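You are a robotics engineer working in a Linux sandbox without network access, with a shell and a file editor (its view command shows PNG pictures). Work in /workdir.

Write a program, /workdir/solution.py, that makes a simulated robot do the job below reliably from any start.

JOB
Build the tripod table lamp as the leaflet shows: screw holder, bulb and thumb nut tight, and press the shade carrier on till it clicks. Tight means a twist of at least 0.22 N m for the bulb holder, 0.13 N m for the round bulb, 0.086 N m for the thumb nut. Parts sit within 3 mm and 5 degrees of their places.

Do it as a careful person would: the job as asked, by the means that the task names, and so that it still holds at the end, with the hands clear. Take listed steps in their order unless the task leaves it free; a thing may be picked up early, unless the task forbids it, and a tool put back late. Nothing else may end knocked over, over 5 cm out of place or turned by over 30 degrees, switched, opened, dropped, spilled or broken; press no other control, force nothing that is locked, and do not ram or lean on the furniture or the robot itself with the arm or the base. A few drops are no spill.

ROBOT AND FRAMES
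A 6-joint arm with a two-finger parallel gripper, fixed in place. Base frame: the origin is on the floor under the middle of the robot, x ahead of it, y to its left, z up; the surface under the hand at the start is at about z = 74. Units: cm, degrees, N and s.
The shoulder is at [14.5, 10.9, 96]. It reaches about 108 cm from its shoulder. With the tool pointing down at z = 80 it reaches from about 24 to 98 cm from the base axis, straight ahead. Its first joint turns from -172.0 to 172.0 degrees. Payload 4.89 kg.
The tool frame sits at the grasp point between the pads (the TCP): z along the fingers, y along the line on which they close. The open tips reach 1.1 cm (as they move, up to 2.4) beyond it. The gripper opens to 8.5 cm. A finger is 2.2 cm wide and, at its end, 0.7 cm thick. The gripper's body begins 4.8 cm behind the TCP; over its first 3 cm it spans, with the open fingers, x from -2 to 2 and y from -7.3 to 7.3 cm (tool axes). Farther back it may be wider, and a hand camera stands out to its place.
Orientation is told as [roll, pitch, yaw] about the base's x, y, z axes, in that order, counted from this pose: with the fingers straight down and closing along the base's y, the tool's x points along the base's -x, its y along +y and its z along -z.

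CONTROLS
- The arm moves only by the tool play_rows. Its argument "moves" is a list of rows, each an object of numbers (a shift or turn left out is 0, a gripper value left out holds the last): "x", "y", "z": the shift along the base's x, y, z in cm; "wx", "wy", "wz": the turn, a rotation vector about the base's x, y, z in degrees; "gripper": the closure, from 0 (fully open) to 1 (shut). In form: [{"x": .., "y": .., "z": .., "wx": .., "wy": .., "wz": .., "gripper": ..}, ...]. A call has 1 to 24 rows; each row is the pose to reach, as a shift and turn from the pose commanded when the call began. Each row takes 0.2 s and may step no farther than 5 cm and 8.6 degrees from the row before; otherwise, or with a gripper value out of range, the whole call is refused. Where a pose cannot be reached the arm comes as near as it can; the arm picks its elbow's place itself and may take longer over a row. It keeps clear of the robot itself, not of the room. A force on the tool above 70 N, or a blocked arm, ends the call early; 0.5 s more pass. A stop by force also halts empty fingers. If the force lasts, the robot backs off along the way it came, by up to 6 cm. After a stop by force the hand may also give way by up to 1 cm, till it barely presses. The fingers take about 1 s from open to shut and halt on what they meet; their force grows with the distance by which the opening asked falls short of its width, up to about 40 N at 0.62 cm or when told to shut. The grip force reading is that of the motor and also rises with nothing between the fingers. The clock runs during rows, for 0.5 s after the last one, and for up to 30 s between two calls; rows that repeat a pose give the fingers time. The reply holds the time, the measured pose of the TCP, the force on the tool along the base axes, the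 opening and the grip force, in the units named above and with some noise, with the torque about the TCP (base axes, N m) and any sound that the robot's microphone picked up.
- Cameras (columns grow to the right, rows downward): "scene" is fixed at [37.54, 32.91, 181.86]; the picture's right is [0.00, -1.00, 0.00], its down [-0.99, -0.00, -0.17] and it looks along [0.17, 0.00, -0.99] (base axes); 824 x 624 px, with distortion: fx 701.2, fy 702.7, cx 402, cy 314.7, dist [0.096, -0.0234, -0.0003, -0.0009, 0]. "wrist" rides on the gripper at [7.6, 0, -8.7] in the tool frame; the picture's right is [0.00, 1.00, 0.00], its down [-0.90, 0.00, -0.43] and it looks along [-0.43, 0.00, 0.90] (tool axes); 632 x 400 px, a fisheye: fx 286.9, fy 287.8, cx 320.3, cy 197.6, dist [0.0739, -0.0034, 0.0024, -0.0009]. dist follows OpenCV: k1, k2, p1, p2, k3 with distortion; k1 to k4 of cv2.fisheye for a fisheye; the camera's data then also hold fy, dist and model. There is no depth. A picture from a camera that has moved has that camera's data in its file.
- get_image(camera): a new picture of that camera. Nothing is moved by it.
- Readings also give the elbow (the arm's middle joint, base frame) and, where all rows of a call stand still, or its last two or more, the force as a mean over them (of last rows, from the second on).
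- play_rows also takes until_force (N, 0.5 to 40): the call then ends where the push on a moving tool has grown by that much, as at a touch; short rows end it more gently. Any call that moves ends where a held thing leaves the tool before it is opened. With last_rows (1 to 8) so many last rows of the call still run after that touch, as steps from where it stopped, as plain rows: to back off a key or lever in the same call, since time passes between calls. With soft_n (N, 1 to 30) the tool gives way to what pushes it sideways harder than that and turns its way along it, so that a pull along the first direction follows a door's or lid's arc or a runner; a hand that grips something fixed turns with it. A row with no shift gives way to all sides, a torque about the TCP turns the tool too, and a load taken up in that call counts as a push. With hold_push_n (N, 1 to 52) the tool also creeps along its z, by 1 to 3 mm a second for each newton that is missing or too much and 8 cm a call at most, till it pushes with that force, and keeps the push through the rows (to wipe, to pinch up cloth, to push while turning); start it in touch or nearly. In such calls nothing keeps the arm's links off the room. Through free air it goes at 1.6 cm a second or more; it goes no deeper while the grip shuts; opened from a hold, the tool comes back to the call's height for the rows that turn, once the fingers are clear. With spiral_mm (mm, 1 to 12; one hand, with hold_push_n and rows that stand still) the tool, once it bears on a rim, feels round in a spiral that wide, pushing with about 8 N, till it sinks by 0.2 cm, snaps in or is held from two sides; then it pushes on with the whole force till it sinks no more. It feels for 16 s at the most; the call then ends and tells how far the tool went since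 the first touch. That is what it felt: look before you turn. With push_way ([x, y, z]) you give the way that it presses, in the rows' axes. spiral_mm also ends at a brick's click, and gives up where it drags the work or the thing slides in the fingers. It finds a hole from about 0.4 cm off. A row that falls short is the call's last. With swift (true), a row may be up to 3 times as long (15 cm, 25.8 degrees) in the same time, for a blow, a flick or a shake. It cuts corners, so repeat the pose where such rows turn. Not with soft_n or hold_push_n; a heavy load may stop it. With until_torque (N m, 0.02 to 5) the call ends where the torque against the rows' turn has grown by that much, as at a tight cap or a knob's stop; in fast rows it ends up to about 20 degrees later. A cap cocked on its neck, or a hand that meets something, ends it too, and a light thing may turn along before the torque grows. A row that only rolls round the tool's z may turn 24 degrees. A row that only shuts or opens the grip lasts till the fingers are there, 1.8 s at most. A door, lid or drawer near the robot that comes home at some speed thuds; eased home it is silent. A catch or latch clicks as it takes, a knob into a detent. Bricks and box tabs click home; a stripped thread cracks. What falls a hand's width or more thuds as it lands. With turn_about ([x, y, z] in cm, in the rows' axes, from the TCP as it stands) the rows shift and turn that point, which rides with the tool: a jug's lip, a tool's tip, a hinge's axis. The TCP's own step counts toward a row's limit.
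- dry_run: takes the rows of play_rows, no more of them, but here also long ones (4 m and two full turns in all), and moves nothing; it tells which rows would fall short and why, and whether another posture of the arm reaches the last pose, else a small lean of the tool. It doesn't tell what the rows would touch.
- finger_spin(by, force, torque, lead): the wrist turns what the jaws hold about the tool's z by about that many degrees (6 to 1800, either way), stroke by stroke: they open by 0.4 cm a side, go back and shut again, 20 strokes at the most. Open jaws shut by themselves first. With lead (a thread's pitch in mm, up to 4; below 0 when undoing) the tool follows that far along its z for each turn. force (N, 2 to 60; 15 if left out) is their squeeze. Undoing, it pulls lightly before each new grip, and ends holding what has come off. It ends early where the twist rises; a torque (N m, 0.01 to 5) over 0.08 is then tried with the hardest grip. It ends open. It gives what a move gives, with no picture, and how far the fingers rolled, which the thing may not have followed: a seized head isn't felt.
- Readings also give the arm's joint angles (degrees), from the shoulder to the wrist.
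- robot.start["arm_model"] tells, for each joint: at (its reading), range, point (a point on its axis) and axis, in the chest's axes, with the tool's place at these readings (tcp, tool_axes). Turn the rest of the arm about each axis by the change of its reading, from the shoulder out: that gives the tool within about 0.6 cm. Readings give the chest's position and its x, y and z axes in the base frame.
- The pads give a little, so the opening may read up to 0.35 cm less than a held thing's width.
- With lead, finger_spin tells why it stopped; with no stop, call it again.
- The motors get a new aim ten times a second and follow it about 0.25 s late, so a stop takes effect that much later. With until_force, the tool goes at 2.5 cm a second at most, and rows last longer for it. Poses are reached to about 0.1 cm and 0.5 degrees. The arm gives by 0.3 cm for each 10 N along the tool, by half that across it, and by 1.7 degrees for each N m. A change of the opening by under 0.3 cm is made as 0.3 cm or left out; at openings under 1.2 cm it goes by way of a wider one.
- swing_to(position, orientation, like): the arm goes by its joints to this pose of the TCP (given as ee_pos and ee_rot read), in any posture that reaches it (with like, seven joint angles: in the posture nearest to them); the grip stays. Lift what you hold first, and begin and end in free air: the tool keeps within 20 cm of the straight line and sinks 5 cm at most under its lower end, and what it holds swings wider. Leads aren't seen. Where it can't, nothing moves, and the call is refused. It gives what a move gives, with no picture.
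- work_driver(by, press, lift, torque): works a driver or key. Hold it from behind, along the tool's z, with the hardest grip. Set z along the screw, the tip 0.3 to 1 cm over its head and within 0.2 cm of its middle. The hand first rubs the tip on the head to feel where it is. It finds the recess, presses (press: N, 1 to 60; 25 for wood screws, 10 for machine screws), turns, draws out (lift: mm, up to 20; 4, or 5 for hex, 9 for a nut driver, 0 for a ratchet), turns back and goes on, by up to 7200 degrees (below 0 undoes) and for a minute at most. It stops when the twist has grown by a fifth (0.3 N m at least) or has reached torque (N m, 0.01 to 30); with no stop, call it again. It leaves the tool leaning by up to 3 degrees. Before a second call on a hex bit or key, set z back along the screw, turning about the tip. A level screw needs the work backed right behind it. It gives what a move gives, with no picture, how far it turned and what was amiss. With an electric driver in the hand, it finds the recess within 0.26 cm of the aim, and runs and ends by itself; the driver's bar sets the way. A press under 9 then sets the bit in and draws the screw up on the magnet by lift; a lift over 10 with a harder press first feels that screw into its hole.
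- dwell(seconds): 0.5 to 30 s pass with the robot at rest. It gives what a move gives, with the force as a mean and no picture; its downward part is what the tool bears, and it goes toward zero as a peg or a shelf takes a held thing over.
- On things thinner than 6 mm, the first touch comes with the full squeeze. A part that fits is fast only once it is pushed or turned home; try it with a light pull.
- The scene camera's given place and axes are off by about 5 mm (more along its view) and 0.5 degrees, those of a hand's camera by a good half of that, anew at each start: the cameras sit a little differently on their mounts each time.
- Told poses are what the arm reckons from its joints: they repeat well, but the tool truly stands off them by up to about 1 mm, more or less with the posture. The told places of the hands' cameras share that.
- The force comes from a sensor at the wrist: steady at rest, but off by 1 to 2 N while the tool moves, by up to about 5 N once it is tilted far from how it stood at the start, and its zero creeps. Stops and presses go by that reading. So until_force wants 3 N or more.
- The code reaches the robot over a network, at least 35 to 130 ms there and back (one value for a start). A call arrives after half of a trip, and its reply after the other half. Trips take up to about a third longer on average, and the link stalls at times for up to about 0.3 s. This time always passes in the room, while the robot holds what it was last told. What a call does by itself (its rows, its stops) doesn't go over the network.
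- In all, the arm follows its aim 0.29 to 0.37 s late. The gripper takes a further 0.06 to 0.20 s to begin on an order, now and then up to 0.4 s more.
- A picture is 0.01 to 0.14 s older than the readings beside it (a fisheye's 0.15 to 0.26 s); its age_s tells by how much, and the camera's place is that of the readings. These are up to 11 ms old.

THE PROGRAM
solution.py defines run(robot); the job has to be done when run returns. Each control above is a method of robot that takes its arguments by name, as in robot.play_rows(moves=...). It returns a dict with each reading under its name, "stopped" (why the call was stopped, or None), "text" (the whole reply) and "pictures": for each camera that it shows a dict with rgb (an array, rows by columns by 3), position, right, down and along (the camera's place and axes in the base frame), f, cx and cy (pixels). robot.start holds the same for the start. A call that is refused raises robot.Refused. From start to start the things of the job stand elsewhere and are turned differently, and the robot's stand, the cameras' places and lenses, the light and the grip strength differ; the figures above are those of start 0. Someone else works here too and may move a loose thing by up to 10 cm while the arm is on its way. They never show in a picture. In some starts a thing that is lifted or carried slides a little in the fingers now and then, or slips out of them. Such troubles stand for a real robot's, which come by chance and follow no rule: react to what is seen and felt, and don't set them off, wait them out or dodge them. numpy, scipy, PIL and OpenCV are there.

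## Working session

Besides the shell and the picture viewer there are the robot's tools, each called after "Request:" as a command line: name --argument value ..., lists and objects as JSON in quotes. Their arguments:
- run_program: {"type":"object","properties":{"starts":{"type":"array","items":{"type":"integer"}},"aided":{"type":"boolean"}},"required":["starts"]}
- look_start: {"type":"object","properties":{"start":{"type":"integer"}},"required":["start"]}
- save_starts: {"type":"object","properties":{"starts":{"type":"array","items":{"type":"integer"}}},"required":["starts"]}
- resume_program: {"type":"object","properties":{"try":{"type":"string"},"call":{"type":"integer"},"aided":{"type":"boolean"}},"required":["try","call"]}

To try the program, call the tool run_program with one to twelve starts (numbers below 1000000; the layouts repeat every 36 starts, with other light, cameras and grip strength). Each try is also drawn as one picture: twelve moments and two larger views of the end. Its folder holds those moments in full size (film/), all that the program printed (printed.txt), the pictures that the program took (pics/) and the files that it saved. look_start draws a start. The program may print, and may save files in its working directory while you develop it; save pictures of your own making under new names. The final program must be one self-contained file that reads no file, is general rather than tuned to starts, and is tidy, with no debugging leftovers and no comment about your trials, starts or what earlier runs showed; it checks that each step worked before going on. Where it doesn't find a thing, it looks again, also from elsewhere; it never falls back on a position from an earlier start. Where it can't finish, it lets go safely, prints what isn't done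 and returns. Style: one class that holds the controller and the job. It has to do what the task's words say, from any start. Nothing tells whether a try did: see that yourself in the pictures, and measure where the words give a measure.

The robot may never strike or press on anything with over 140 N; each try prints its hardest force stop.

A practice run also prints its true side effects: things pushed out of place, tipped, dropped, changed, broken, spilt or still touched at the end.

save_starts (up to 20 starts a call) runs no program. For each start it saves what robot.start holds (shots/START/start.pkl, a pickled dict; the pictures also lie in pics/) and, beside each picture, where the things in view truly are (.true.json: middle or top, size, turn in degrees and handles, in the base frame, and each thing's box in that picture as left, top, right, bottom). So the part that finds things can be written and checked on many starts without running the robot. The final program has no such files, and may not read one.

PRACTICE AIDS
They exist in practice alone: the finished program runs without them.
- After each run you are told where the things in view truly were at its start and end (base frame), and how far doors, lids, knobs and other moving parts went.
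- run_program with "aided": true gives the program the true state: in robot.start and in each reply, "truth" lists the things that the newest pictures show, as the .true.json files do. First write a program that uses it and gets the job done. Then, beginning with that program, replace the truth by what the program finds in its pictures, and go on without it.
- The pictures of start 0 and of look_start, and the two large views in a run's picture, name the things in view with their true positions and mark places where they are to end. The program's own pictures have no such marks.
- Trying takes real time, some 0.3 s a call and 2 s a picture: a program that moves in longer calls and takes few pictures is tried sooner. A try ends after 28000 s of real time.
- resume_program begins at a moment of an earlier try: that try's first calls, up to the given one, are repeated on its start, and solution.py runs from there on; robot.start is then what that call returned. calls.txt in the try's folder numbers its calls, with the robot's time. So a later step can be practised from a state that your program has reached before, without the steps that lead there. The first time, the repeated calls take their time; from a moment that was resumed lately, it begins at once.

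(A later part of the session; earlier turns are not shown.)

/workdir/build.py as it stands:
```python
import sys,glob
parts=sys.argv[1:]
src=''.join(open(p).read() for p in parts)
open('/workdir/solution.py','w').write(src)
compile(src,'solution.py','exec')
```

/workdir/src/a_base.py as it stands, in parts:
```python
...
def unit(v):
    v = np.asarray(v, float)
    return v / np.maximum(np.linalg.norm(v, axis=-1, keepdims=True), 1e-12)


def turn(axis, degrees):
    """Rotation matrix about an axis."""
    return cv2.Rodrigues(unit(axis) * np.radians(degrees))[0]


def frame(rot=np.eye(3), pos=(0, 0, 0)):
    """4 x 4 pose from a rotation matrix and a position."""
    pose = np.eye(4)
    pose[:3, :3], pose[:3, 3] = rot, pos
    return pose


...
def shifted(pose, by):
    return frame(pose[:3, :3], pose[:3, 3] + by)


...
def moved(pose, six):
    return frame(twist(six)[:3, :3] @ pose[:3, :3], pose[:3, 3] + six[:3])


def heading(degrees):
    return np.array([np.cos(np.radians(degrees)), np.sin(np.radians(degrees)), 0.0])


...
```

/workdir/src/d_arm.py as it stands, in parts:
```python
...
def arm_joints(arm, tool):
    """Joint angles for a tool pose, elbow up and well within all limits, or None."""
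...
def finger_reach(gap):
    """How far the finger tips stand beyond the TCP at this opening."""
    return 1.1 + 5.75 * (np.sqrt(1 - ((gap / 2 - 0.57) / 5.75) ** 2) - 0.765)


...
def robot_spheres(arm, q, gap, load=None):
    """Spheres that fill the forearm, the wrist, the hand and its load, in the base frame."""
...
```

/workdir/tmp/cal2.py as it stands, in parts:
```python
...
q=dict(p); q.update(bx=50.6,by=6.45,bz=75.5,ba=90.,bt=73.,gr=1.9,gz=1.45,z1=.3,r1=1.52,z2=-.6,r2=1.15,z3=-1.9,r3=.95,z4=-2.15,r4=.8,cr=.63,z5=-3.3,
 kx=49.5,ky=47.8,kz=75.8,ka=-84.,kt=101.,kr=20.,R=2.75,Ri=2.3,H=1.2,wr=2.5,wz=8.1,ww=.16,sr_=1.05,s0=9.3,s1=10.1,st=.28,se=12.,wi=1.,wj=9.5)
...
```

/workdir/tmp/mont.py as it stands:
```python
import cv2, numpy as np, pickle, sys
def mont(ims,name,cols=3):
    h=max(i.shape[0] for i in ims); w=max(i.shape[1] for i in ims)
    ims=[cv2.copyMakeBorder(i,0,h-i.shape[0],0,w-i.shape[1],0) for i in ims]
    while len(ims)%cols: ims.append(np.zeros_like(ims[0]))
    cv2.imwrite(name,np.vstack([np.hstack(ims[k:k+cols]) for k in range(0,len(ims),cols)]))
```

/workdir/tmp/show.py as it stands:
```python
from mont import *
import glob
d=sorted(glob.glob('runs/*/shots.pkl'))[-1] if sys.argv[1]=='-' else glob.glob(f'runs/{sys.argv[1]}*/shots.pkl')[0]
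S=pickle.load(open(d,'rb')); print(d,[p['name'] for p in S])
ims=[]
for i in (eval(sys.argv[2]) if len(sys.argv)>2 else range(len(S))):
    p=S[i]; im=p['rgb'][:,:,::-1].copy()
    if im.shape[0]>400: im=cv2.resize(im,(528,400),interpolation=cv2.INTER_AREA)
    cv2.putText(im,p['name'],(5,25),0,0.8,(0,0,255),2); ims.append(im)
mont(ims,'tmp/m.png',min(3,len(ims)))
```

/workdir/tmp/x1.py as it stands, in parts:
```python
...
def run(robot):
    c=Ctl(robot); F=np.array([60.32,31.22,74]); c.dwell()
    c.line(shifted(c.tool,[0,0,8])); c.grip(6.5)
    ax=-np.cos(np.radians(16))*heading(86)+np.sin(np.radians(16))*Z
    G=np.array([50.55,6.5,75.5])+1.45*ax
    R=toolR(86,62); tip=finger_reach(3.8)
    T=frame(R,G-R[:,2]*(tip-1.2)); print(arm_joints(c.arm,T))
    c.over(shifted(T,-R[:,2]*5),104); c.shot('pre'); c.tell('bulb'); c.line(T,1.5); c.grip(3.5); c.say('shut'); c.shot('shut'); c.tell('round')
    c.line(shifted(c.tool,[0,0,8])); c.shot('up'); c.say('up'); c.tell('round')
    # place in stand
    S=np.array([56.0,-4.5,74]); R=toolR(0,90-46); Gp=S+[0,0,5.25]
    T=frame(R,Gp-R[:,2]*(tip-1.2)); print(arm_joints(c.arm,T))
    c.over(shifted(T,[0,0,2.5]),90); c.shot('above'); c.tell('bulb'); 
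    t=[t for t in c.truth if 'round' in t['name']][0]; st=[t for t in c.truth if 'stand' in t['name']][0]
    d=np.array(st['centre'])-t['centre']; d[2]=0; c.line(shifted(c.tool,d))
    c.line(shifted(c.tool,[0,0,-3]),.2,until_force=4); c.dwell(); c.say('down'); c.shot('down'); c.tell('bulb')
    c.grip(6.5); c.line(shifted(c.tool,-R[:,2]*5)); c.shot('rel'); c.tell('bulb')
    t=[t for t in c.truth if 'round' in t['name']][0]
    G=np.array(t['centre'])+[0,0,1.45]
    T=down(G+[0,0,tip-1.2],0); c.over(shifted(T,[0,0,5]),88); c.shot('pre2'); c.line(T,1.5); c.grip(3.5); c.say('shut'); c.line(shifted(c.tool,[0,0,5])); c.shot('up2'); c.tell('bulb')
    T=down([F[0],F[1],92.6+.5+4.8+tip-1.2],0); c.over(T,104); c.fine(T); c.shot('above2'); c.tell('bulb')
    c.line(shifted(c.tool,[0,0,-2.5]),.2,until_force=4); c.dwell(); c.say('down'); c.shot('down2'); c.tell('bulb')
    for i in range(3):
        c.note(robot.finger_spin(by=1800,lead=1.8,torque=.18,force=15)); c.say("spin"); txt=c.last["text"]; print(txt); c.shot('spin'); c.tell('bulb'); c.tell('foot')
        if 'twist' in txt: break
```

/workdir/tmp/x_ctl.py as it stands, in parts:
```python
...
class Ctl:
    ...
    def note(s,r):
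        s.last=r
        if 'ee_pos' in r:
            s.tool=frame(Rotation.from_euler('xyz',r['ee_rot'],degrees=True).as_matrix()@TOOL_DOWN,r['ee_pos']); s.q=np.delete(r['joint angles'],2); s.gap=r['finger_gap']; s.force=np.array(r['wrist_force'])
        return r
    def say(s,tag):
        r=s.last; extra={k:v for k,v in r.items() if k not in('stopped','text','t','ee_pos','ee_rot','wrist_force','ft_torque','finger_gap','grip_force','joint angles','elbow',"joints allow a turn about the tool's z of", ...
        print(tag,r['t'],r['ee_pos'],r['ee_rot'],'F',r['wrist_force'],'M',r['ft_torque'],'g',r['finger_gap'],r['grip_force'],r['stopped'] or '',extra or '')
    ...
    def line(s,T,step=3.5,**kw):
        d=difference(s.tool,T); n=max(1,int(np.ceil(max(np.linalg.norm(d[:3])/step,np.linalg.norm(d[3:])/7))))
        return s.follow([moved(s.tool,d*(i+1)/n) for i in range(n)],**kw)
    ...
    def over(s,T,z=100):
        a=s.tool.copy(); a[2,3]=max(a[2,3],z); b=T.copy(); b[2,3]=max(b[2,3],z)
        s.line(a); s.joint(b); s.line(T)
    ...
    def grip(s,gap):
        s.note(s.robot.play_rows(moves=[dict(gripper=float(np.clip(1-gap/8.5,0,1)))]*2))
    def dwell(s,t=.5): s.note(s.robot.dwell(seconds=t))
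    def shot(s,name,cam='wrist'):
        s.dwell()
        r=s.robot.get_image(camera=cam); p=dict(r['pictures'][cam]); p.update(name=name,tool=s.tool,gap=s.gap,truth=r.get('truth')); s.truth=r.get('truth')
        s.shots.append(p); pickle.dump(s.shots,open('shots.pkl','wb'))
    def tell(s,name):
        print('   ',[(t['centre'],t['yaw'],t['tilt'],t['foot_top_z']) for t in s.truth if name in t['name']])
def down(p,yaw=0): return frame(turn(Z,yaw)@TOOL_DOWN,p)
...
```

View /workdir/tmp/m.png

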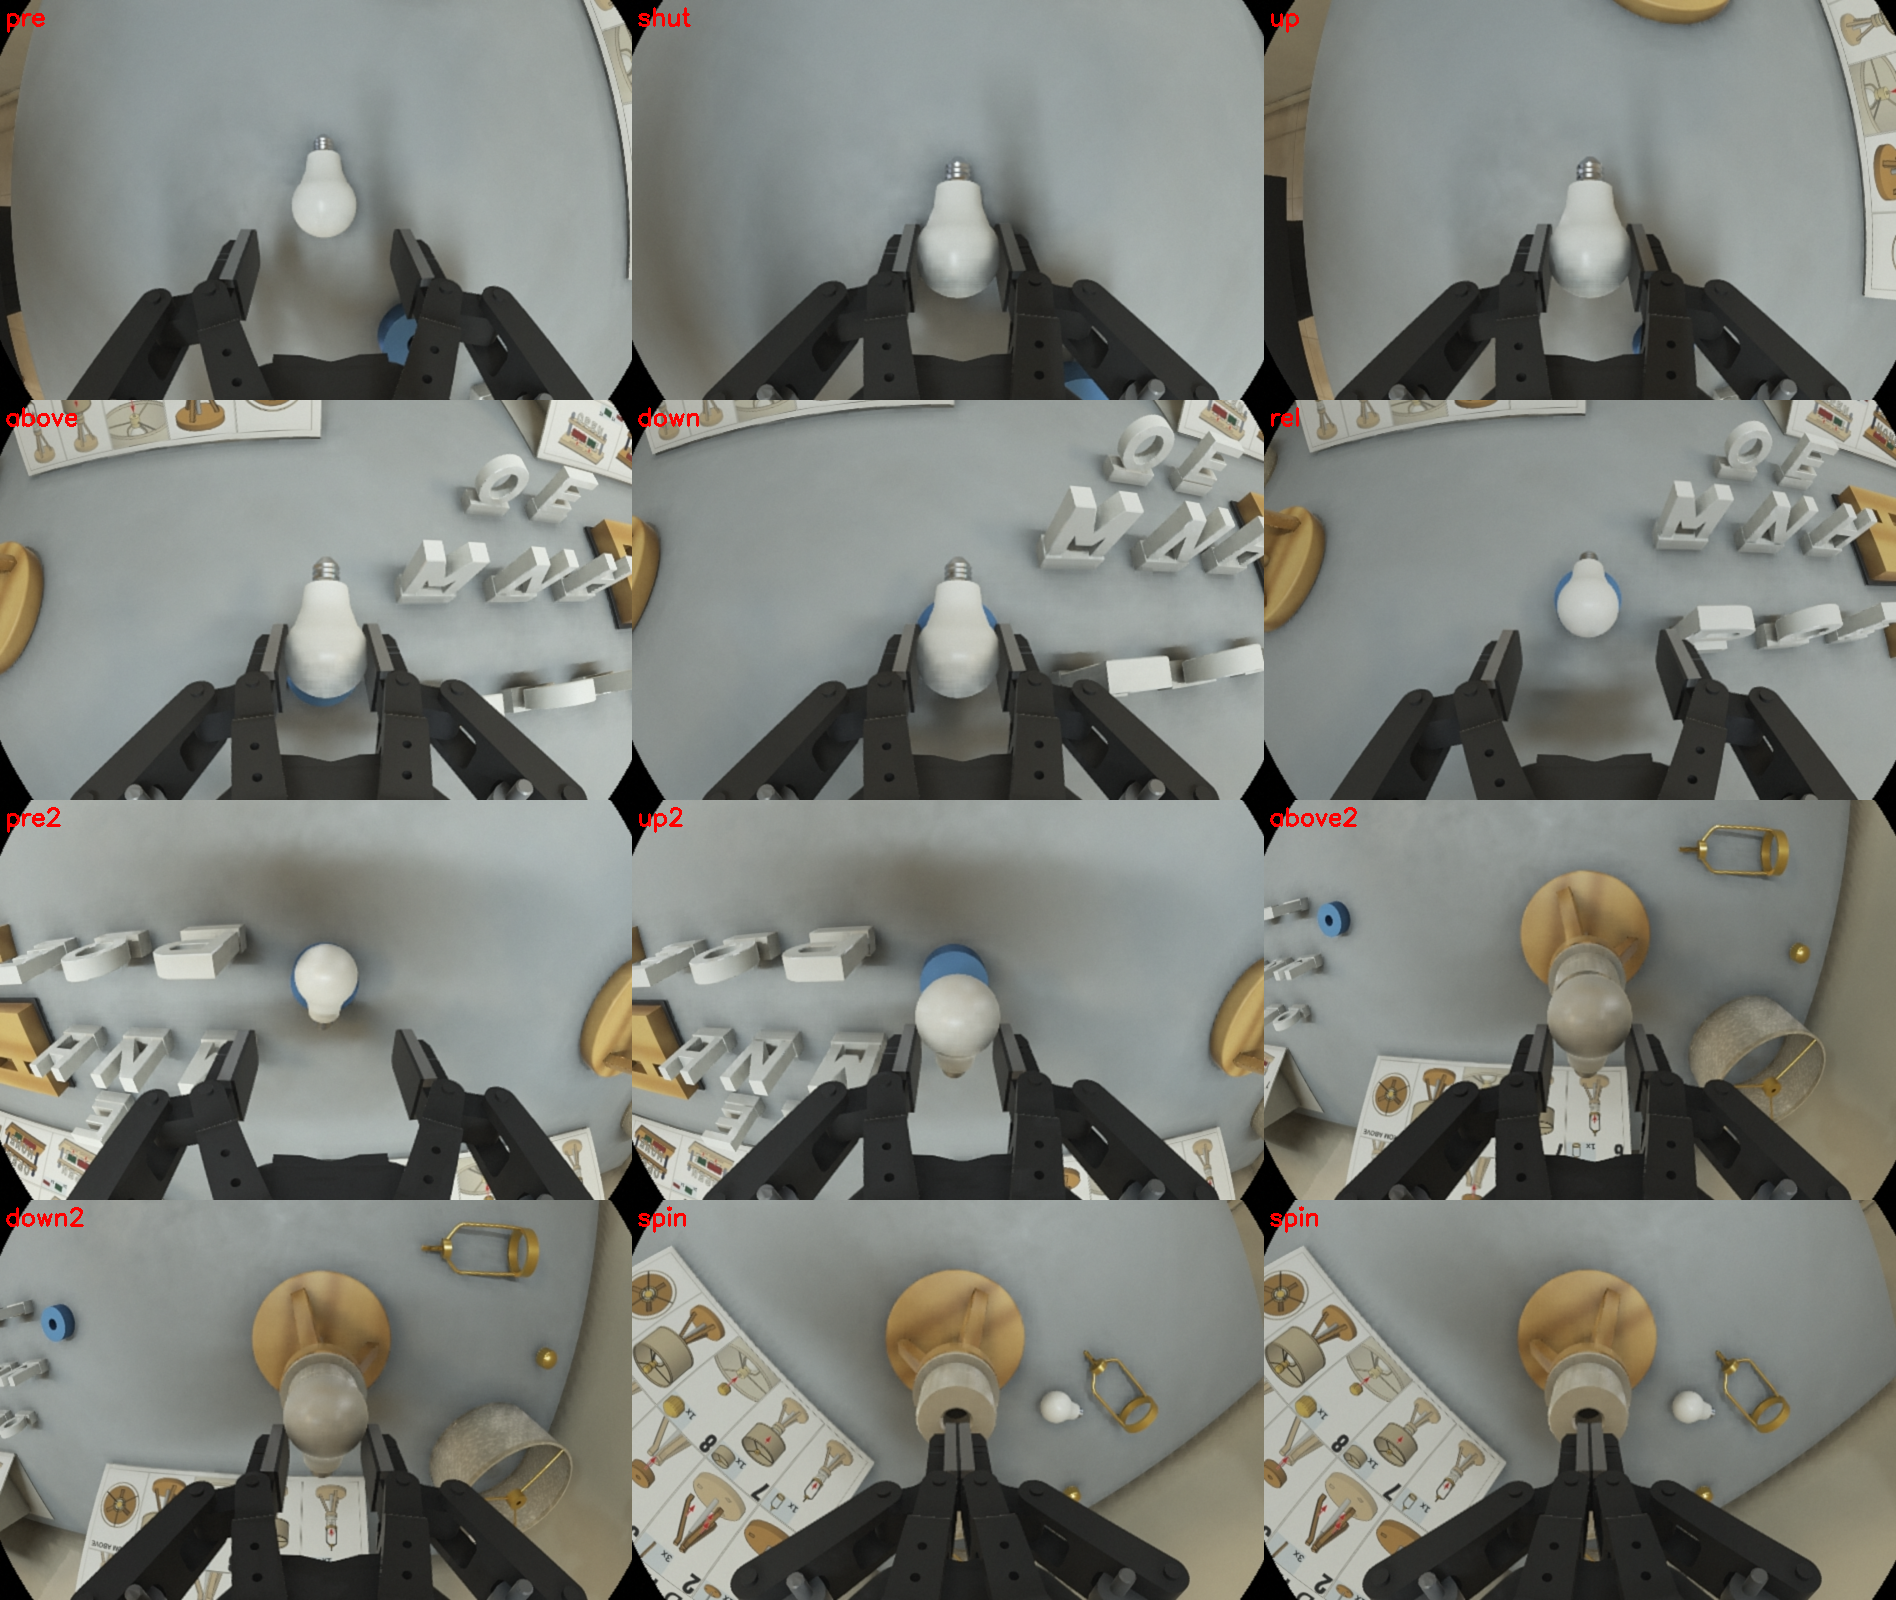

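```bash
cd /workdir && sed -i 's/R=toolR(0,90-46)/R=toolR(0,90-45,True)/; s/; print(txt)//' tmp/x1.py && python3 build.py src/a_base.py src/d_arm.py tmp/x_ctl.py tmp/x1.py
```

```text
(no output)
```

Request:
resume_program --try "010_start0" --call 357 --aided true

```text
start 0: the program ran to its end; ended at 816 s after 58 calls; force stops 0; side effects: none; picture: runs/012_start0/film.png
truly, at the start (base frame, cm): lamp foot middle [66.3, 32.4, 82.1], turned -66.0 degrees; lamp leg middle [68.3, 17.3, 74.7], turned -88.0 degrees; lamp leg middle [66.9, 6.8, 74.7], turned -90.0 degrees; lamp leg middle [69.1, -4.3, 74.7], turned -98.0 degrees; lamp hub middle [48.6, 31.4, 75.0], turned -42.0 degrees; drum shade middle [77.4, 56.0, 79.3], turned 176.0 degrees; bulb holder middle [41.1, 11.6, 75.8], turned 0.0 degrees; round bulb middle [50.6, 6.4, 75.5], turned 42.0 degrees; shade carrier middle [49.5, 47.7, 75.8], turned 8.0 degrees; thumb nut middle [61.6, 61.4, 75.2], turned 57.0 degrees; block letter middle [53.0, -12.5, 77.4], turned -90.0 degrees; block letter middle [53.0, -20.5, 77.4], turned -90.0 degrees; bulb stand middle [56.0, -4.5, 75.0], turned -90.0 degrees; block letter middle [62.0, -12.5, 77.4], turned -90.0 degrees; block letter middle [53.0, -28.5, 77.4], turned -90.0 degrees; block letter middle [62.0, -20.5, 77.4], turned -90.0 degrees
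truly, at the end (base frame, cm): lamp foot middle [60.3, 31.2, 82.1], turned 174.0 degrees; lamp leg middle [57.2, 29.9, 81.6], turned 24.0 degrees; lamp leg middle [60.7, 34.6, 81.6], turned -94.0 degrees; lamp leg middle [63.0, 29.2, 81.6], turned 144.0 degrees; lamp hub middle [60.2, 31.2, 88.0], turned -42.0 degrees; drum shade middle [77.4, 56.0, 79.3], turned 176.0 degrees; bulb holder middle [60.3, 31.2, 90.8], turned -18.0 degrees; round bulb middle [60.3, 31.2, 94.4], turned 165.0 degrees; shade carrier middle [49.5, 47.7, 75.8], turned 8.0 degrees; thumb nut middle [61.6, 61.4, 75.2], turned 57.0 degrees; lamp leaflet middle [89.6, 16.3, 87.3], turned -91.0 degrees; bulb stand middle [56.0, -4.5, 75.0], turned -90.0 degrees
rce on the tool changed by as much as was asked; the commanded pose now lies on the row's line, as far along as the tool got {'stopped in row 15': "the force on the tool changed by as much as was asked; the commanded pose now lies on the row's line, as far along as the tool got"}
down 685.3 [55.31, -4.47, 80.0] [0.2, -45.1, -0.1] F [0.1, -0.9, -0.3] M [0.07, -0.14, 0.12] g 3.68 16.9  {'mean force': [0.24, -0.71, -0.22]}
    [([56.1, -4.5, 77.8], 165.0, 0, [74.4, 81.2]), ([56.0, -4.5, 75.0], -90.0, 0, [74.0, 76.0])]
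    [([60.3, 31.2, 90.8], -12.0, 0, [89.0, 92.6]), ([56.1, -4.5, 77.8], 165.0, 0, [74.4, 81.2]), ([56.0, -4.5, 75.0], -90.0, 0, [74.0, 76.0])]
shut 701.5 [56.12, -4.54, 80.39] [-0.2, 0.0, 0.4] F [0.5, -1.1, 0.0] M [0.17, 0.07, -0.03] g 3.68 16.9  {'mean force': [0.41, -0.81, 0.18]}
    [([56.0, -4.5, 82.8], 165.0, 0, [79.4, 86.2]), ([56.0, -4.5, 75.0], -90.0, 0, [74.0, 76.0])]
    [([60.3, 31.2, 90.8], -12.0, 0, [89.0, 92.6]), ([60.3, 31.2, 96.5], 165.0, 1, [93.1, 99.9]), ([56.0, -4.5, 75.0], -90.0, 0, [74.0, 76.0])]
  stop 717.8 [60.38, 31.22, 97.83] [-0.1, 0.0, -0.1] F [0.1, -0.5, -0.1] M [0.01, -0.04, -0.03] g 3.68 17.0 stopped in row 8: the force on the tool changed by as much as was asked; the commanded pose now lies on the row's line, as far along as the tool got {'stopped in row 8': "the force on the tool changed by as much as was asked; the commanded pose now lies on the row's line, as far along as the tool got"}
down 718.8 [60.37, 31.22, 97.83] [-0.1, -0.1, -0.1] F [3.0, 0.2, -0.1] M [-0.02, -0.06, -0.03] g 3.68 16.7  {'mean force': [2.13, 0.05, -0.19]}
    [([60.3, 31.2, 90.8], -12.0, 0, [89.0, 92.6]), ([60.3, 31.2, 95.3], 165.0, 0, [91.9, 98.6]), ([56.0, -4.5, 75.0], -90.0, 0, [74.0, 76.0])]
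spin 788.6 [60.25, 31.17, 97.15] [0.2, -0.3, -129.2] F [0.9, -0.3, -0.2] M [0.07, 0.14, -0.03] g 5.43 0.0  {'mean force': [0.48, -0.28, -0.19], 'fingers rolled': 1030.0, 'strokes': 7}
    [([60.3, 31.2, 90.8], -12.0, 0, [89.0, 92.6]), ([60.3, 31.2, 94.5], -145.0, 0, [91.1, 97.8])]
    [([60.3, 31.2, 82.1], 174.0, 0, [74.0, 90.2])]
spin 814.7 [60.33, 31.27, 97.16] [0.1, 0.1, 60.2] F [0.2, -0.3, -0.3] M [0.06, 0.04, -0.04] g 5.43 0.1 the twist at the wrist rose to the torque asked for {'mean force': [0.19, -0.05, -0.38], 'fingers rolled': 37.0, 'strokes': 2}
    [([60.3, 31.2, 90.8], -18.0, 0, [89.0, 92.6]), ([60.3, 31.2, 94.4], 165.0, 0, [91.1, 97.8]), ([56.0, -4.5, 75.0], -90.0, 0, [74.0, 76.0])]
    [([60.3, 31.2, 82.1], 174.0, 0, [74.0, 90.2])]
```

```bash
cd /workdir && python3 tmp/show.py - "range(3,11)"
```

```text
runs/012_start0/shots.pkl ['pre', 'shut', 'up', 'above', 'down', 'rel', 'pre2', 'up2', 'above2', 'down2', 'spin', 'spin']
```

View /workdir/tmp/m.png

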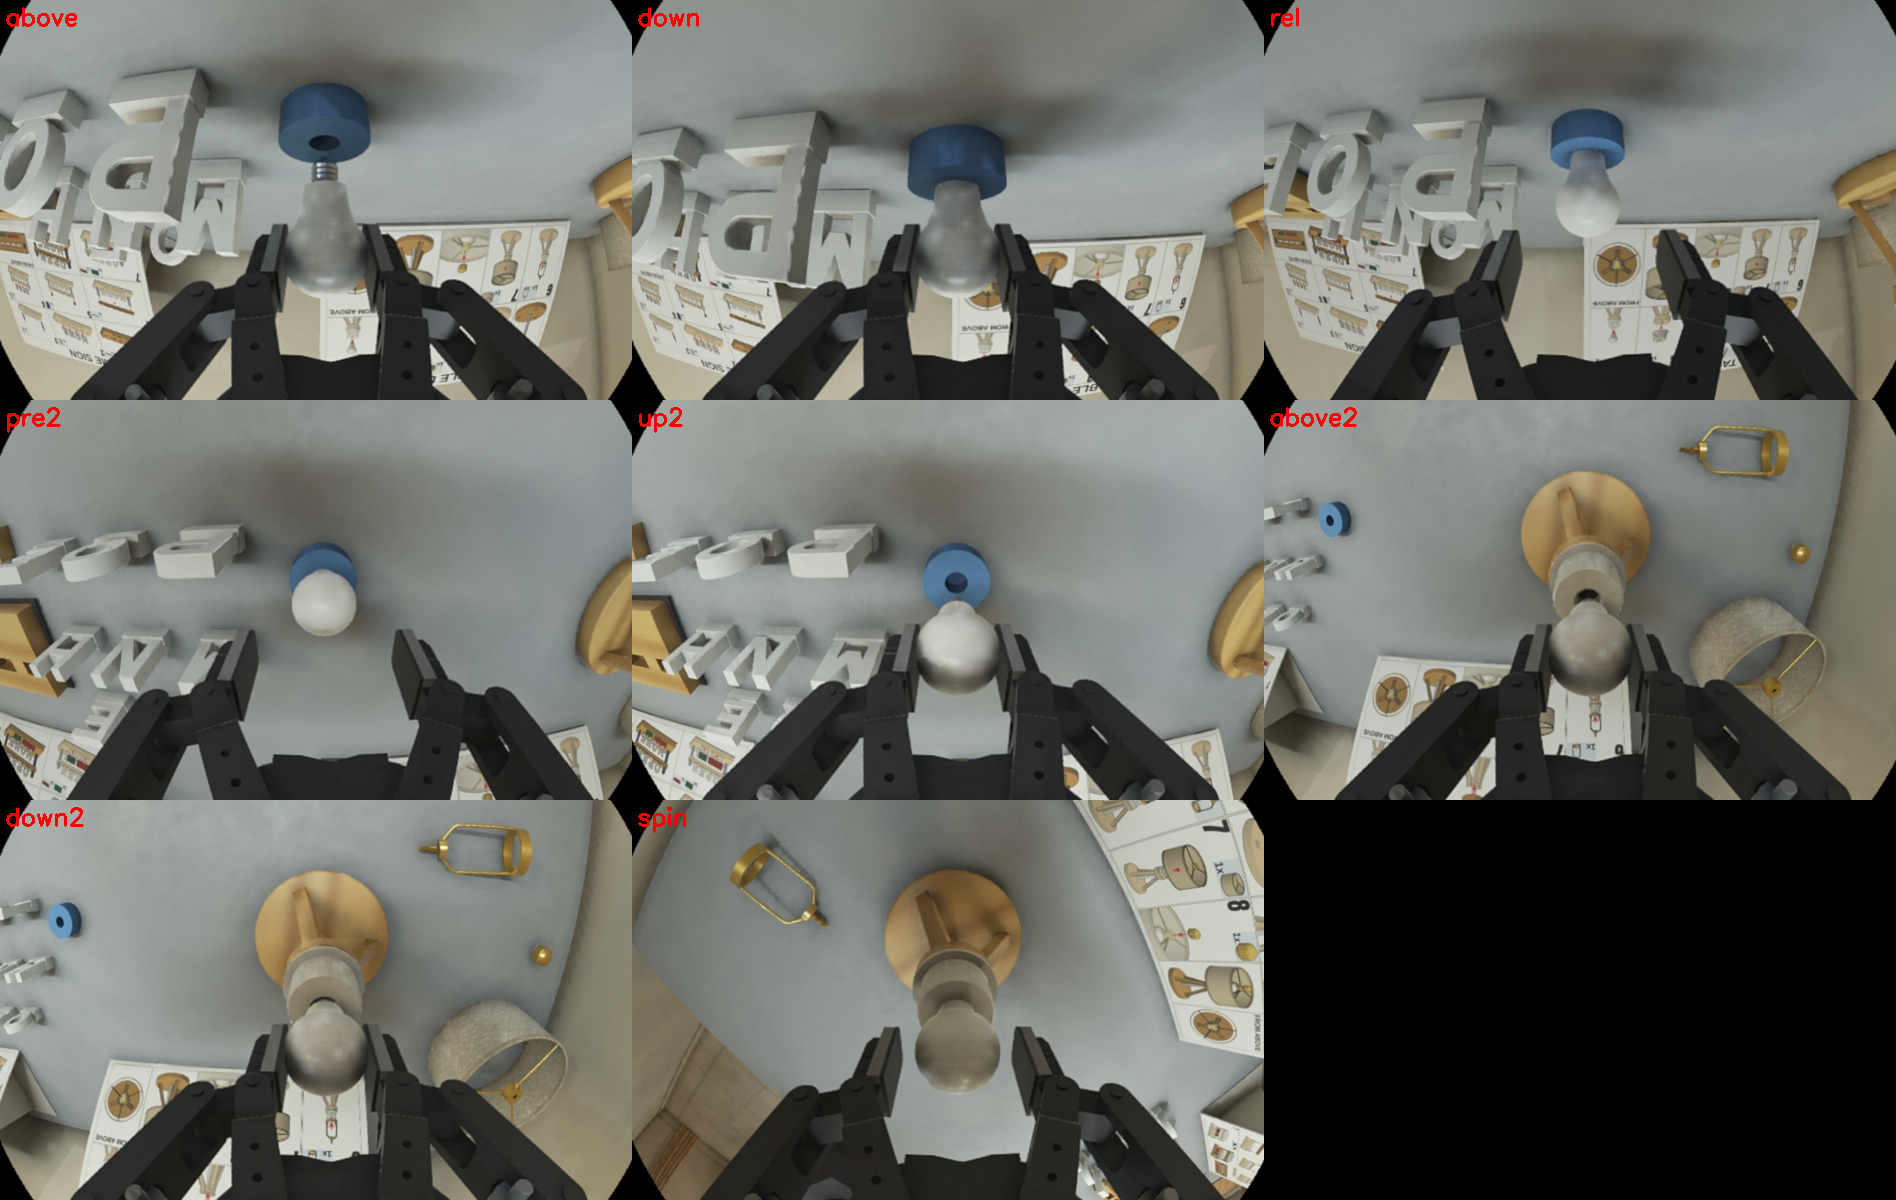

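```bash
cd /workdir && cp tmp/x1.py tmp/x1_bulb.py && cat > tmp/x1.py <<'E'
def run(robot):
    c=Ctl(robot); c.dwell(); c.say('start'); c.shot('a'); c.tell('holder'); c.tell('hub')
    z=[]
    for i in range(5): c.dwell(); z.append(c.last['ft_torque'][2])
    print(z)
    c.grip(0); c.say('shut')
    for i in range(22):
        c.note(robot.play_rows(moves=[dict(wz=-2)]*2)); m=c.last['ft_torque'][2]
        c.truth=robot.get_image(camera='wrist')['truth']
        print(c.last['ee_rot'][2],m,c.last['wrist_force'],c.last.get('heard'),[(t['name'][5:8],t['yaw']) for t in c.truth if t['name'] in('bulb holder','lamp foot','lamp hub')])
        if m>.55: break
E
python3 build.py src/a_base.py src/d_arm.py tmp/x_ctl.py tmp/x1.py; tail -8 runs/012_start0/calls.txt
```

```text
408 719.9 s dwell
409 720.0 s get_image
410 788.6 s finger_spin
411 789.7 s dwell
412 789.8 s get_image
413 814.7 s finger_spin
414 815.8 s dwell
415 815.9 s get_image
```

Request:
resume_program --try "010_start0" --call 357 --aided true

```text
start 0: the program ran to its end; ended at 667 s after 25 calls; force stops 0; side effects: tl holder is still touched; picture: runs/013_start0/film.png
truly, at the start (base frame, cm): lamp foot middle [66.3, 32.4, 82.1], turned -66.0 degrees; lamp leg middle [68.3, 17.3, 74.7], turned -88.0 degrees; lamp leg middle [66.9, 6.8, 74.7], turned -90.0 degrees; lamp leg middle [69.1, -4.3, 74.7], turned -98.0 degrees; lamp hub middle [48.6, 31.4, 75.0], turned -42.0 degrees; drum shade middle [77.4, 56.0, 79.3], turned 176.0 degrees; bulb holder middle [41.1, 11.6, 75.8], turned 0.0 degrees; round bulb middle [50.6, 6.4, 75.5], turned 42.0 degrees; shade carrier middle [49.5, 47.7, 75.8], turned 8.0 degrees; thumb nut middle [61.6, 61.4, 75.2], turned 57.0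 degrees; block letter middle [53.0, -12.5, 77.4], turned -90.0 degrees; block letter middle [53.0, -20.5, 77.4], turned -90.0 degrees; bulb stand middle [56.0, -4.5, 75.0], turned -90.0 degrees; block letter middle [62.0, -12.5, 77.4], turned -90.0 degrees; block letter middle [53.0, -28.5, 77.4], turned -90.0 degrees; block letter middle [62.0, -20.5, 77.4], turned -90.0 degrees
truly, at the end (base frame, cm): lamp foot middle [60.3, 31.2, 82.1], turned 171.0 degrees; lamp leg middle [57.1, 30.0, 81.6], turned 21.0 degrees; lamp leg middle [62.9, 29.0, 81.6], turned 141.0 degrees; lamp hub middle [60.3, 31.1, 88.0], turned -48.0 degrees; drum shade middle [77.4, 56.0, 79.3], turned 176.0 degrees; bulb holder middle [60.3, 31.2, 90.8], turned -23.0 degrees; round bulb middle [50.6, 6.4, 75.5], turned 42.0 degrees; shade carrier middle [49.5, 47.7, 75.8], turned 8.0 degrees; thumb nut middle [61.6, 61.4, 75.2], turned 57.0 degrees; lamp leaflet middle [89.6, 16.3, 87.3], turned -91.0 degrees; bulb stand middle [56.0, -4.5, 75.0], turned -90.0 degrees
start 647.9 [60.3, 31.2, 92.5] [0.0, -0.5, 49.5] F [-0.2, -0.2, -0.4] M [0.02, -0.05, -0.04] g 6.72 0.1  {'mean force': [-0.23, -0.27, -0.37]}
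    [([60.3, 31.2, 90.8], -12.0, 0, [89.0, 92.6])]
    [([60.3, 31.2, 88.0], -41.0, 0, [87.0, 89.0])]
[-0.04, -0.03, -0.03, -0.04, -0.04]
shut 656.9 [60.3, 31.2, 92.5] [0.0, -0.5, 49.5] F [-0.1, -0.8, -0.8] M [0.03, -0.07, -0.05] g 4.49 38.7  {'mean force': [-0.24, -0.22, -0.17]}
47.9 0.2 [0.0, -0.2, 0.0] None [('foo', 174.0), ('hub', -42.0), ('hol', -14.0)]
46.3 0.32 [0.0, -0.5, -0.1] None [('foo', 174.0), ('hub', -43.0), ('hol', -15.0)]
44.4 0.38 [-0.3, -1.3, 0.6] None [('foo', 174.0), ('hub', -43.0), ('hol', -17.0)]
42.5 0.49 [0.5, -0.8, 0.0] None [('foo', 173.0), ('hub', -45.0), ('hol', -19.0)]
40.8 0.47 [-0.1, -0.2, 0.2] None [('foo', 173.0), ('hub', -46.0), ('hol', -20.0)]
38.7 0.51 [-0.3, -0.6, -0.1] None [('foo', 172.0), ('hub', -47.0), ('hol', -21.0)]
36.5 0.53 [0.0, -0.8, -0.4] None [('foo', 171.0), ('hub', -48.0), ('hol', -22.0)]
34.6 0.62 [0.3, -1.2, -0.2] None [('foo', 171.0), ('hub', -48.0), ('hol', -23.0)]
```

```bash
cd /workdir && cat > tmp/x1.py <<'E'
def run(robot):
    c=Ctl(robot); c.dwell(); c.say('start'); 
    c.grip(0); c.say('shut')
    for i in range(32):
        c.note(robot.play_rows(moves=[dict(wz=-2)]*2)); m=c.last['ft_torque'][2]
        c.truth=robot.get_image(camera='wrist')['truth']
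        print(c.last['ee_rot'][2],m,c.last['wrist_force'],c.last.get('heard'),[(t['name'][5:8],t['yaw']) for t in c.truth if t['name'] in('bulb holder','lamp foot','round bulb')])
        if m>.5: break
    c.grip(6); c.shot('x'); c.tell('bulb')
E
python3 build.py src/a_base.py src/d_arm.py tmp/x_ctl.py tmp/x1.py
```

```text
(no output)
```

Request:
resume_program --try "012_start0" --call 411 --aided true

```text
start 0: the program ran to its end; ended at 837 s after 69 calls; force stops 0; side effects: tl bulb is still touched; picture: runs/014_start0/film.png
truly, at the start (base frame, cm): lamp foot middle [66.3, 32.4, 82.1], turned -66.0 degrees; lamp leg middle [68.3, 17.3, 74.7], turned -88.0 degrees; lamp leg middle [66.9, 6.8, 74.7], turned -90.0 degrees; lamp leg middle [69.1, -4.3, 74.7], turned -98.0 degrees; lamp hub middle [48.6, 31.4, 75.0], turned -42.0 degrees; drum shade middle [77.4, 56.0, 79.3], turned 176.0 degrees; bulb holder middle [41.1, 11.6, 75.8], turned 0.0 degrees; round bulb middle [50.6, 6.4, 75.5], turned 42.0 degrees; shade carrier middle [49.5, 47.7, 75.8], turned 8.0 degrees; thumb nut middle [61.6, 61.4, 75.2], turned 57.0 degrees; block letter middle [53.0, -12.5, 77.4], turned -90.0 degrees; block letter middle [53.0, -20.5, 77.4], turned -90.0 degrees; bulb stand middle [56.0, -4.5, 75.0], turned -90.0 degrees; block letter middle [62.0, -12.5, 77.4], turned -90.0 degrees; block letter middle [53.0, -28.5, 77.4], turned -90.0 degrees; block letter middle [62.0, -20.5, 77.4], turned -90.0 degrees
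truly, at the end (base frame, cm): lamp foot middle [61.2, 30.4, 82.7], turned 168.0 degrees; lamp leg middle [58.0, 29.5, 82.1], turned 18.0 degrees; lamp leg middle [62.0, 33.8, 82.4], turned -100.0 degrees; lamp leg middle [63.7, 28.2, 81.9], turned 138.0 degrees; lamp hub middle [61.2, 29.9, 88.5], turned -48.0 degrees; drum shade middle [77.4, 56.0, 79.3], turned 176.0 degrees; bulb holder middle [61.3, 29.8, 91.3], turned -18.0 degrees; round bulb middle [61.4, 29.5, 95.0], turned -179.0 degrees; shade carrier middle [49.5, 47.7, 75.8], turned 8.0 degrees; thumb nut middle [61.6, 61.4, 75.2], turned 57.0 degrees; lamp leaflet middle [89.6, 16.3, 87.3], turned -91.0 degrees; bulb stand middle [56.0, -4.5, 75.0], turned -90.0 degrees
0] None [('foo', 174.0), ('hol', -12.0), (' bu', -155.0)]
-141.3 0.02 [0.5, -0.1, 0.2] None [('foo', 174.0), ('hol', -12.0), (' bu', -157.0)]
-143.3 0.01 [0.2, 0.1, -0.2] None [('foo', 174.0), ('hol', -12.0), (' bu', -159.0)]
-145.3 -0.01 [0.2, 0.2, -0.2] None [('foo', 174.0), ('hol', -12.0), (' bu', -161.0)]
-147.3 -0.01 [-0.3, -0.2, -0.2] None [('foo', 174.0), ('hol', -12.0), (' bu', -163.0)]
-149.4 0.0 [0.1, 0.4, -0.1] None [('foo', 174.0), ('hol', -12.0), (' bu', -165.0)]
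-151.5 -0.01 [0.8, -0.5, 0.0] None [('foo', 174.0), ('hol', -12.0), (' bu', -167.0)]
-153.4 0.02 [0.4, -0.9, -0.5] None [('foo', 174.0), ('hol', -12.0), (' bu', -169.0)]
-155.4 0.04 [0.4, -0.1, 0.1] None [('foo', 174.0), ('hol', -12.0), (' bu', -171.0)]
-157.3 0.02 [0.2, 0.2, -0.9] None [('foo', 174.0), ('hol', -12.0), (' bu', -173.0)]
-157.7 -0.01 [-1.6, 3.1, 0.3] None [('foo', 174.0), ('hol', -13.0), (' bu', -173.0)]
-158.2 -0.05 [-0.4, 4.7, 0.5] None [('foo', 173.0), ('hol', -13.0), (' bu', -174.0)]
-158.7 -0.03 [-0.4, 4.7, 1.5] None [('foo', 173.0), ('hol', -13.0), (' bu', -174.0)]
-158.8 -0.04 [-0.3, 5.1, 1.5] None [('foo', 173.0), ('hol', -14.0), (' bu', -174.0)]
-159.2 -0.05 [-1.3, 6.3, 2.8] None [('foo', 172.0), ('hol', -14.0), (' bu', -175.0)]
-159.6 -0.02 [0.4, 6.2, 4.1] None [('foo', 172.0), ('hol', -14.0), (' bu', -175.0)]
-160.0 -0.03 [-0.5, 7.0, 6.1] None [('foo', 172.0), ('hol', -15.0), (' bu', -176.0)]
-160.3 -0.03 [-0.8, 6.9, 5.2] None [('foo', 171.0), ('hol', -15.0), (' bu', -176.0)]
-160.6 -0.05 [-0.2, 7.9, 7.3] None [('foo', 171.0), ('hol', -16.0), (' bu', -176.0)]
-161.1 -0.01 [-0.6, 7.6, 7.7] None [('foo', 170.0), ('hol', -16.0), (' bu', -177.0)]
-161.5 -0.03 [-0.3, 7.1, 10.0] None [('foo', 170.0), ('hol', -16.0), (' bu', -177.0)]
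-161.9 -0.04 [-1.2, 7.8, 10.5] None [('foo', 170.0), ('hol', -17.0), (' bu', -178.0)]
-162.2 -0.04 [-1.3, 8.2, 13.3] None [('foo', 169.0), ('hol', -17.0), (' bu', -178.0)]
-162.5 -0.02 [-1.2, 8.9, 12.0] None [('foo', 169.0), ('hol', -17.0), (' bu', -178.0)]
-162.9 -0.06 [-1.3, 8.0, 13.9] None [('foo', 169.0), ('hol', -18.0), (' bu', -179.0)]
-163.4 -0.05 [-0.9, 8.3, 15.5] None [('foo', 168.0), ('hol', -18.0), (' bu', -179.0)]
-163.7 -0.05 [-0.9, 8.7, 14.2] None [('foo', 168.0), ('hol', -18.0), (' bu', -179.0)]
-164.0 -0.06 [-1.4, 7.4, 14.4] None [('foo', 168.0), ('hol', -19.0), (' bu', -180.0)]
    [([61.3, 29.8, 91.3], -18.0, 5, [89.2, 93.4]), ([61.4, 29.5, 95.0], -179.0, 5, [91.4, 98.5]), ([56.0, -4.5, 75.0], -90.0, 0, [74.0, 76.0])]
```

```bash
cd /workdir && cat > tmp/x1.py <<'E'
def run(robot):
    c=Ctl(robot); c.dwell(); c.say('start'); 
    c.line(moved(c.tool,np.array([0,0,0,0,0,100])))
    c.grip(0); c.say('shut')
    c.line(moved(c.tool,np.array([0,0,0,0,0,-24])))
    for i in range(32):
        c.note(robot.play_rows(moves=[dict(wz=-2)]*2)); m=c.last['ft_torque'][2]
        c.truth=robot.get_image(camera='wrist')['truth']
        print(c.last['ee_rot'][2],m,c.last['wrist_force'],c.last.get('heard'),[(t['name'][5:8],t['yaw']) for t in c.truth if t['name'] in('bulb holder','lamp foot','round bulb')])
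        if m>.5: break
    c.grip(6); c.shot('x'); c.tell('bulb')
E
python3 build.py src/a_base.py src/d_arm.py tmp/x_ctl.py tmp/x1.py
```

```text
(no output)
```

Request:
resume_program --try "012_start0" --call 411 --aided true

```text
start 0: the program ran to its end; ended at 824 s after 43 calls; force stops 0; side effects: none; picture: runs/015_start0/film.png
truly, at the start (base frame, cm): lamp foot middle [66.3, 32.4, 82.1], turned -66.0 degrees; lamp leg middle [68.3, 17.3, 74.7], turned -88.0 degrees; lamp leg middle [66.9, 6.8, 74.7], turned -90.0 degrees; lamp leg middle [69.1, -4.3, 74.7], turned -98.0 degrees; lamp hub middle [48.6, 31.4, 75.0], turned -42.0 degrees; drum shade middle [77.4, 56.0, 79.3], turned 176.0 degrees; bulb holder middle [41.1, 11.6, 75.8], turned 0.0 degrees; round bulb middle [50.6, 6.4, 75.5], turned 42.0 degrees; shade carrier middle [49.5, 47.7, 75.8], turned 8.0 degrees; thumb nut middle [61.6, 61.4, 75.2], turned 57.0 degrees; block letter middle [53.0, -12.5, 77.4], turned -90.0 degrees; block letter middle [53.0, -20.5, 77.4], turned -90.0 degrees; bulb stand middle [56.0, -4.5, 75.0], turned -90.0 degrees; block letter middle [62.0, -12.5, 77.4], turned -90.0 degrees; block letter middle [53.0, -28.5, 77.4], turned -90.0 degrees; block letter middle [62.0, -20.5, 77.4], turned -90.0 degrees
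truly, at the end (base frame, cm): lamp foot middle [60.3, 31.2, 82.1], turned 174.0 degrees; lamp leg middle [57.2, 29.9, 81.6], turned 24.0 degrees; lamp leg middle [60.8, 34.6, 81.6], turned -96.0 degrees; lamp leg middle [63.0, 29.2, 81.6], turned 144.0 degrees; lamp hub middle [60.2, 31.1, 88.0], turned -45.0 degrees; drum shade middle [77.4, 56.0, 79.3], turned 176.0 degrees; bulb holder middle [60.3, 31.2, 90.8], turned -18.0 degrees; round bulb middle [60.3, 31.2, 94.4], turned 159.0 degrees; shade carrier middle [49.5, 47.7, 75.8], turned 8.0 degrees; thumb nut middle [61.6, 61.4, 75.2], turned 57.0 degrees; lamp leaflet middle [89.6, 16.3, 87.3], turned -91.0 degrees; bulb stand middle [56.0, -4.5, 75.0], turned -90.0 degrees
start 790.8 [60.26, 31.18, 97.16] [0.2, -0.3, -129.2] F [0.7, -0.3, 0.3] M [0.07, 0.1, -0.03] g 5.43 0.1  {'mean force': [0.53, -0.29, -0.19]}
shut 796.5 [60.3, 31.21, 97.21] [0.4, -0.3, -29.4] F [0.6, 0.4, 0.4] M [0.09, 0.01, -0.01] g 3.8 40.6  {'mean force': [0.63, 0.04, 0.33]}
-55.1 0.02 [0.3, -0.8, -0.1] None [('foo', 174.0), ('hol', -12.0), (' bu', -170.0)]
-57.1 0.03 [0.2, -0.3, -0.4] None [('foo', 174.0), ('hol', -12.0), (' bu', -172.0)]
-59.3 0.05 [0.1, -0.9, -0.5] None [('foo', 174.0), ('hol', -12.0), (' bu', -174.0)]
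-61.2 0.06 [-0.3, -0.4, 0.1] None [('foo', 174.0), ('hol', -13.0), (' bu', -176.0)]
-63.1 0.06 [-0.4, -0.2, -0.3] None [('foo', 174.0), ('hol', -13.0), (' bu', -178.0)]
-65.0 0.1 [-0.1, -1.0, -0.5] None [('foo', 174.0), ('hol', -13.0), (' bu', -180.0)]
-67.1 0.13 [-0.7, -1.1, -0.3] None [('foo', 174.0), ('hol', -13.0), (' bu', 178.0)]
-68.9 0.12 [-0.2, -1.1, -0.2] None [('foo', 174.0), ('hol', -14.0), (' bu', 177.0)]
-70.9 0.12 [0.2, -0.8, -0.3] None [('foo', 174.0), ('hol', -14.0), (' bu', 175.0)]
-72.9 0.12 [0.7, -1.0, -0.4] None [('foo', 174.0), ('hol', -14.0), (' bu', 173.0)]
-75.1 0.16 [0.5, -1.0, 0.0] None [('foo', 174.0), ('hol', -14.0), (' bu', 171.0)]
-76.8 0.18 [-0.1, -0.9, -0.5] None [('foo', 174.0), ('hol', -15.0), (' bu', 169.0)]
-79.0 0.2 [0.2, -0.6, 0.1] None [('foo', 174.0), ('hol', -15.0), (' bu', 167.0)]
-80.7 0.18 [0.1, -1.1, -0.4] None [('foo', 174.0), ('hol', -15.0), (' bu', 165.0)]
-83.0 0.14 [-0.1, -0.6, -0.9] None [('foo', 174.0), ('hol', -15.0), (' bu', 163.0)]
-85.0 0.29 [-0.4, -0.5, -0.7] None [('foo', 174.0), ('hol', -16.0), (' bu', 161.0)]
-86.3 0.43 [-0.9, -1.1, -0.7] None [('foo', 174.0), ('hol', -17.0), (' bu', 160.0)]
-88.3 0.54 [0.1, -0.7, -0.9] None [('foo', 174.0), ('hol', -18.0), (' bu', 159.0)]
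    [([60.3, 31.2, 90.8], -18.0, 0, [89.0, 92.6]), ([60.3, 31.2, 94.4], 159.0, 0, [91.1, 97.8]), ([56.0, -4.5, 75.0], -90.0, 0, [74.0, 76.0])]
```

```bash
cd /workdir
cat > tmp/x1.py <<'E'
def run(robot):
    c=Ctl(robot); F=np.array([60.3,31.22,74]); c.dwell()
    c.line(shifted(c.tool,[0,0,8])); c.grip(8.5)
    a=np.cos(np.radians(11))*heading(-85)-np.sin(np.radians(11))*Z   # ring->stud
    import sys
    best=None
    roll=ROLL
    w=turn(a,roll)@unit(np.cross(Z,a)); n=np.cross(a,w)
    if n[2]<0: w,n=-w,-n
    C=frame(np.column_stack([w,n,a]),np.array([49.47,47.76,75.76])-6*a)
    b=np.radians(75); zg=4.5
    z=-np.cos(b)*Z-np.sin(b)*Y; x=-np.sin(b)*Z+np.cos(b)*Y
    tip=finger_reach(5.6)
    G=frame(np.column_stack([x,np.cross(z,x),z]),Z*zg-z*(tip-1.0))
    T=C@G; print(arm_joints(c.arm,T),T.round(2))
    c.over(shifted(T,-T[:3,2]*6),106); c.shot('pre'); c.tell('carr'); c.grip(7.5); c.line(T,1.5); c.shot('at'); c.grip(0); c.say('shut'); c.shot('shut'); c.tell('carr')
    c.line(shifted(c.tool,[0,0,8])); c.shot('up'); c.say('up'); c.tell('carr')
    for yaw in range(0,360,15):
        T=frame(turn(Z,yaw),F+[0,0,15.4])@G; q=arm_joints(c.arm,T)
        if q is not None: print(yaw,q.round(),(robot_spheres(c.arm,q,5.6)@[0,0,1,-1]).min()-74)
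E
sed -i 's/ROLL/14/' tmp/x1.py; python3 build.py src/a_base.py src/d_arm.py tmp/x_ctl.py tmp/x1.py; cat tmp/cal2.py | head -50
```

```text
from vis0 import *
import cal1
V=cal1.V; p=pickle.load(open('tmp/p1.pkl','rb'))
for i,s in enumerate(pickle.load(open('runs/005_start0/shots.pkl','rb'))[:10]): s['name']=s['name']+'_%d'%i; V[s['name']]=make_view(s)
for i,s in enumerate(pickle.load(open('runs/008_start0/shots.pkl','rb'))[1:5]): s['name']=s['name']+'_%d'%i; V[s['name']]=make_view(s)
p.update(fa=-156.5,sr=5.4,sw=.75,sv=.75,fh=2.2,l2x=66.9,l2y=6.9,hh=2.01,rh=14.21,lt=.7,lz=.73)
def scene(p):
    h,r=p['fh'],p['fr']
    foot=[('lathe',[(r,0.1),(r,h-.1)],[(r-.03,h-.08)])]
    sock=[('loop',[turn(Z,a)@np.array([p['sr']+i*p['sw'],j*p['sv'],h]) for i,j in((1,1),(-1,1),(-1,-1),(1,-1))]) for a in(0,120,240)]
    fp=frame(turn(Z,p['fa']),[p['fx'],p['fy'],p['tz']]); F=['foot_%d'%i for i in range(6)]
    lp=lambda n:frame(turn(Z,p[n+'a'])@turn(X,-90),[p[n+'x'],p[n+'y'],74+p['lz']])
    return [(foot,fp,F[:3]+['leg_6'],[.2,1]),(sock,fp,F+['leg_6','pre_7'],[1,0]),(cal1.leg(p),lp('l1'),F+['leg_6'],[.2,1]),(cal1.leg(p),lp('l2'),['end_%d'%i for i in range(4)]+['leg_6'],[.2,1])]
C=[f'c{i}' for i in range(6)]
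obs=bundle(p,C+'fx fy fa fh fr sr sw sv l1x l1y l1a l2x l2y l2a lh lo lw lt lz k1 k2 k3 k4'.split(),scene,V,[5,4,3,3,2,2,2])
o1=[obs[4],obs[7],obs[19],obs[20],obs[21]]
q=dict(p); q.update(bx=50.6,by=6.45,bz=75.5,ba=90.,bt=73.,gr=1.9,gz=1.45,z1=.3,r1=1.52,z2=-.6,r2=1.15,z3=-1.9,r3=.95,z4=-2.15,r4=.8,cr=.63,z5=-3.3,
 kx=49.5,ky=47.8,kz=75.8,ka=-84.,kt=101.,kr=20.,R=2.75,Ri=2.3,H=1.2,wr=2.5,wz=8.1,ww=.16,sr_=1.05,s0=9.3,s1=10.1,st=.28,se=12.,wi=1.,wj=9.5)
def scene2(p):
    g=[(p['gr']*np.cos(a),p['gz']+p['gr']*np.sin(a)) for a in np.radians(np.arange(-25,91,11.5))]
    prof=[(p['cr'],p['z5']),(p['cr'],p['z4']-.01),(p['r4'],p['z4']),(p['r3'],p['z3']),(p['r2'],p['z2']),(p['r1'],p['z1'])]+g
    bulb=[('lathe',prof,[(p['cr'],p['z5']),(p['r4'],p['z4'])])]
    bp=frame(turn(Z,p['ba']+180)@turn(Y,p['bt']),[p['bx'],p['by'],p['bz']])
    R,H=p['R'],p['H']
    car=[('lathe',[(R,0),(R,H)],[(R,0),(R,H),(p['Ri'],0),(p['Ri'],H)],p['Ri']),('lathe',[(p['sr_'],p['s0']),(p['sr_'],p['s1'])],[(p['sr_'],p['s0']),(p['sr_'],p['s1'])]),('lathe',[(p['st'],p['s1']),(p['st'],p['se'])],[(p['st']*.7,p['se'])])]
    for s in(1,-1): car+=[('wire',(s*p['wr'],0,H),(s*p['wr'],0,p['wz']),p['ww']),('wire',(s*p['wr'],0,p['wz']),(s*p['wi'],0,p['wj']),p['ww'])]
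    kp=frame(turn(Z,p['ka'])@turn(Y,p['kt'])@turn(Z,90+p['kr']),[p['kx'],p['ky'],p['kz']])@frame(pos=[0,0,-6])
    return [(bulb,bp,['bulb','bulb2','leg2','stand','stand2'],[1,.3]),(car,kp,['carr','carr2','carr3','hub','foot'],[.2,1])]
if __name__=='__main__':
  pose='bx by bz ba bt kx ky kz ka kt kr'.split()
  best=None
  q['kr']=float(sys.argv[1])
  bundle(q,pose,scene2,V,[10,8,8,6,6,5,5,4])
  obs=bundle(q,pose+'gr z1 r1 r2 r3 z4 r4 cr z5 R Ri H wr wz ww sr_ s0 s1 st se wj'.split(),scene2,V,[5,4,4,3,3,3,2,2,2])
  overlay(o1+obs,'tmp/m.png')
```

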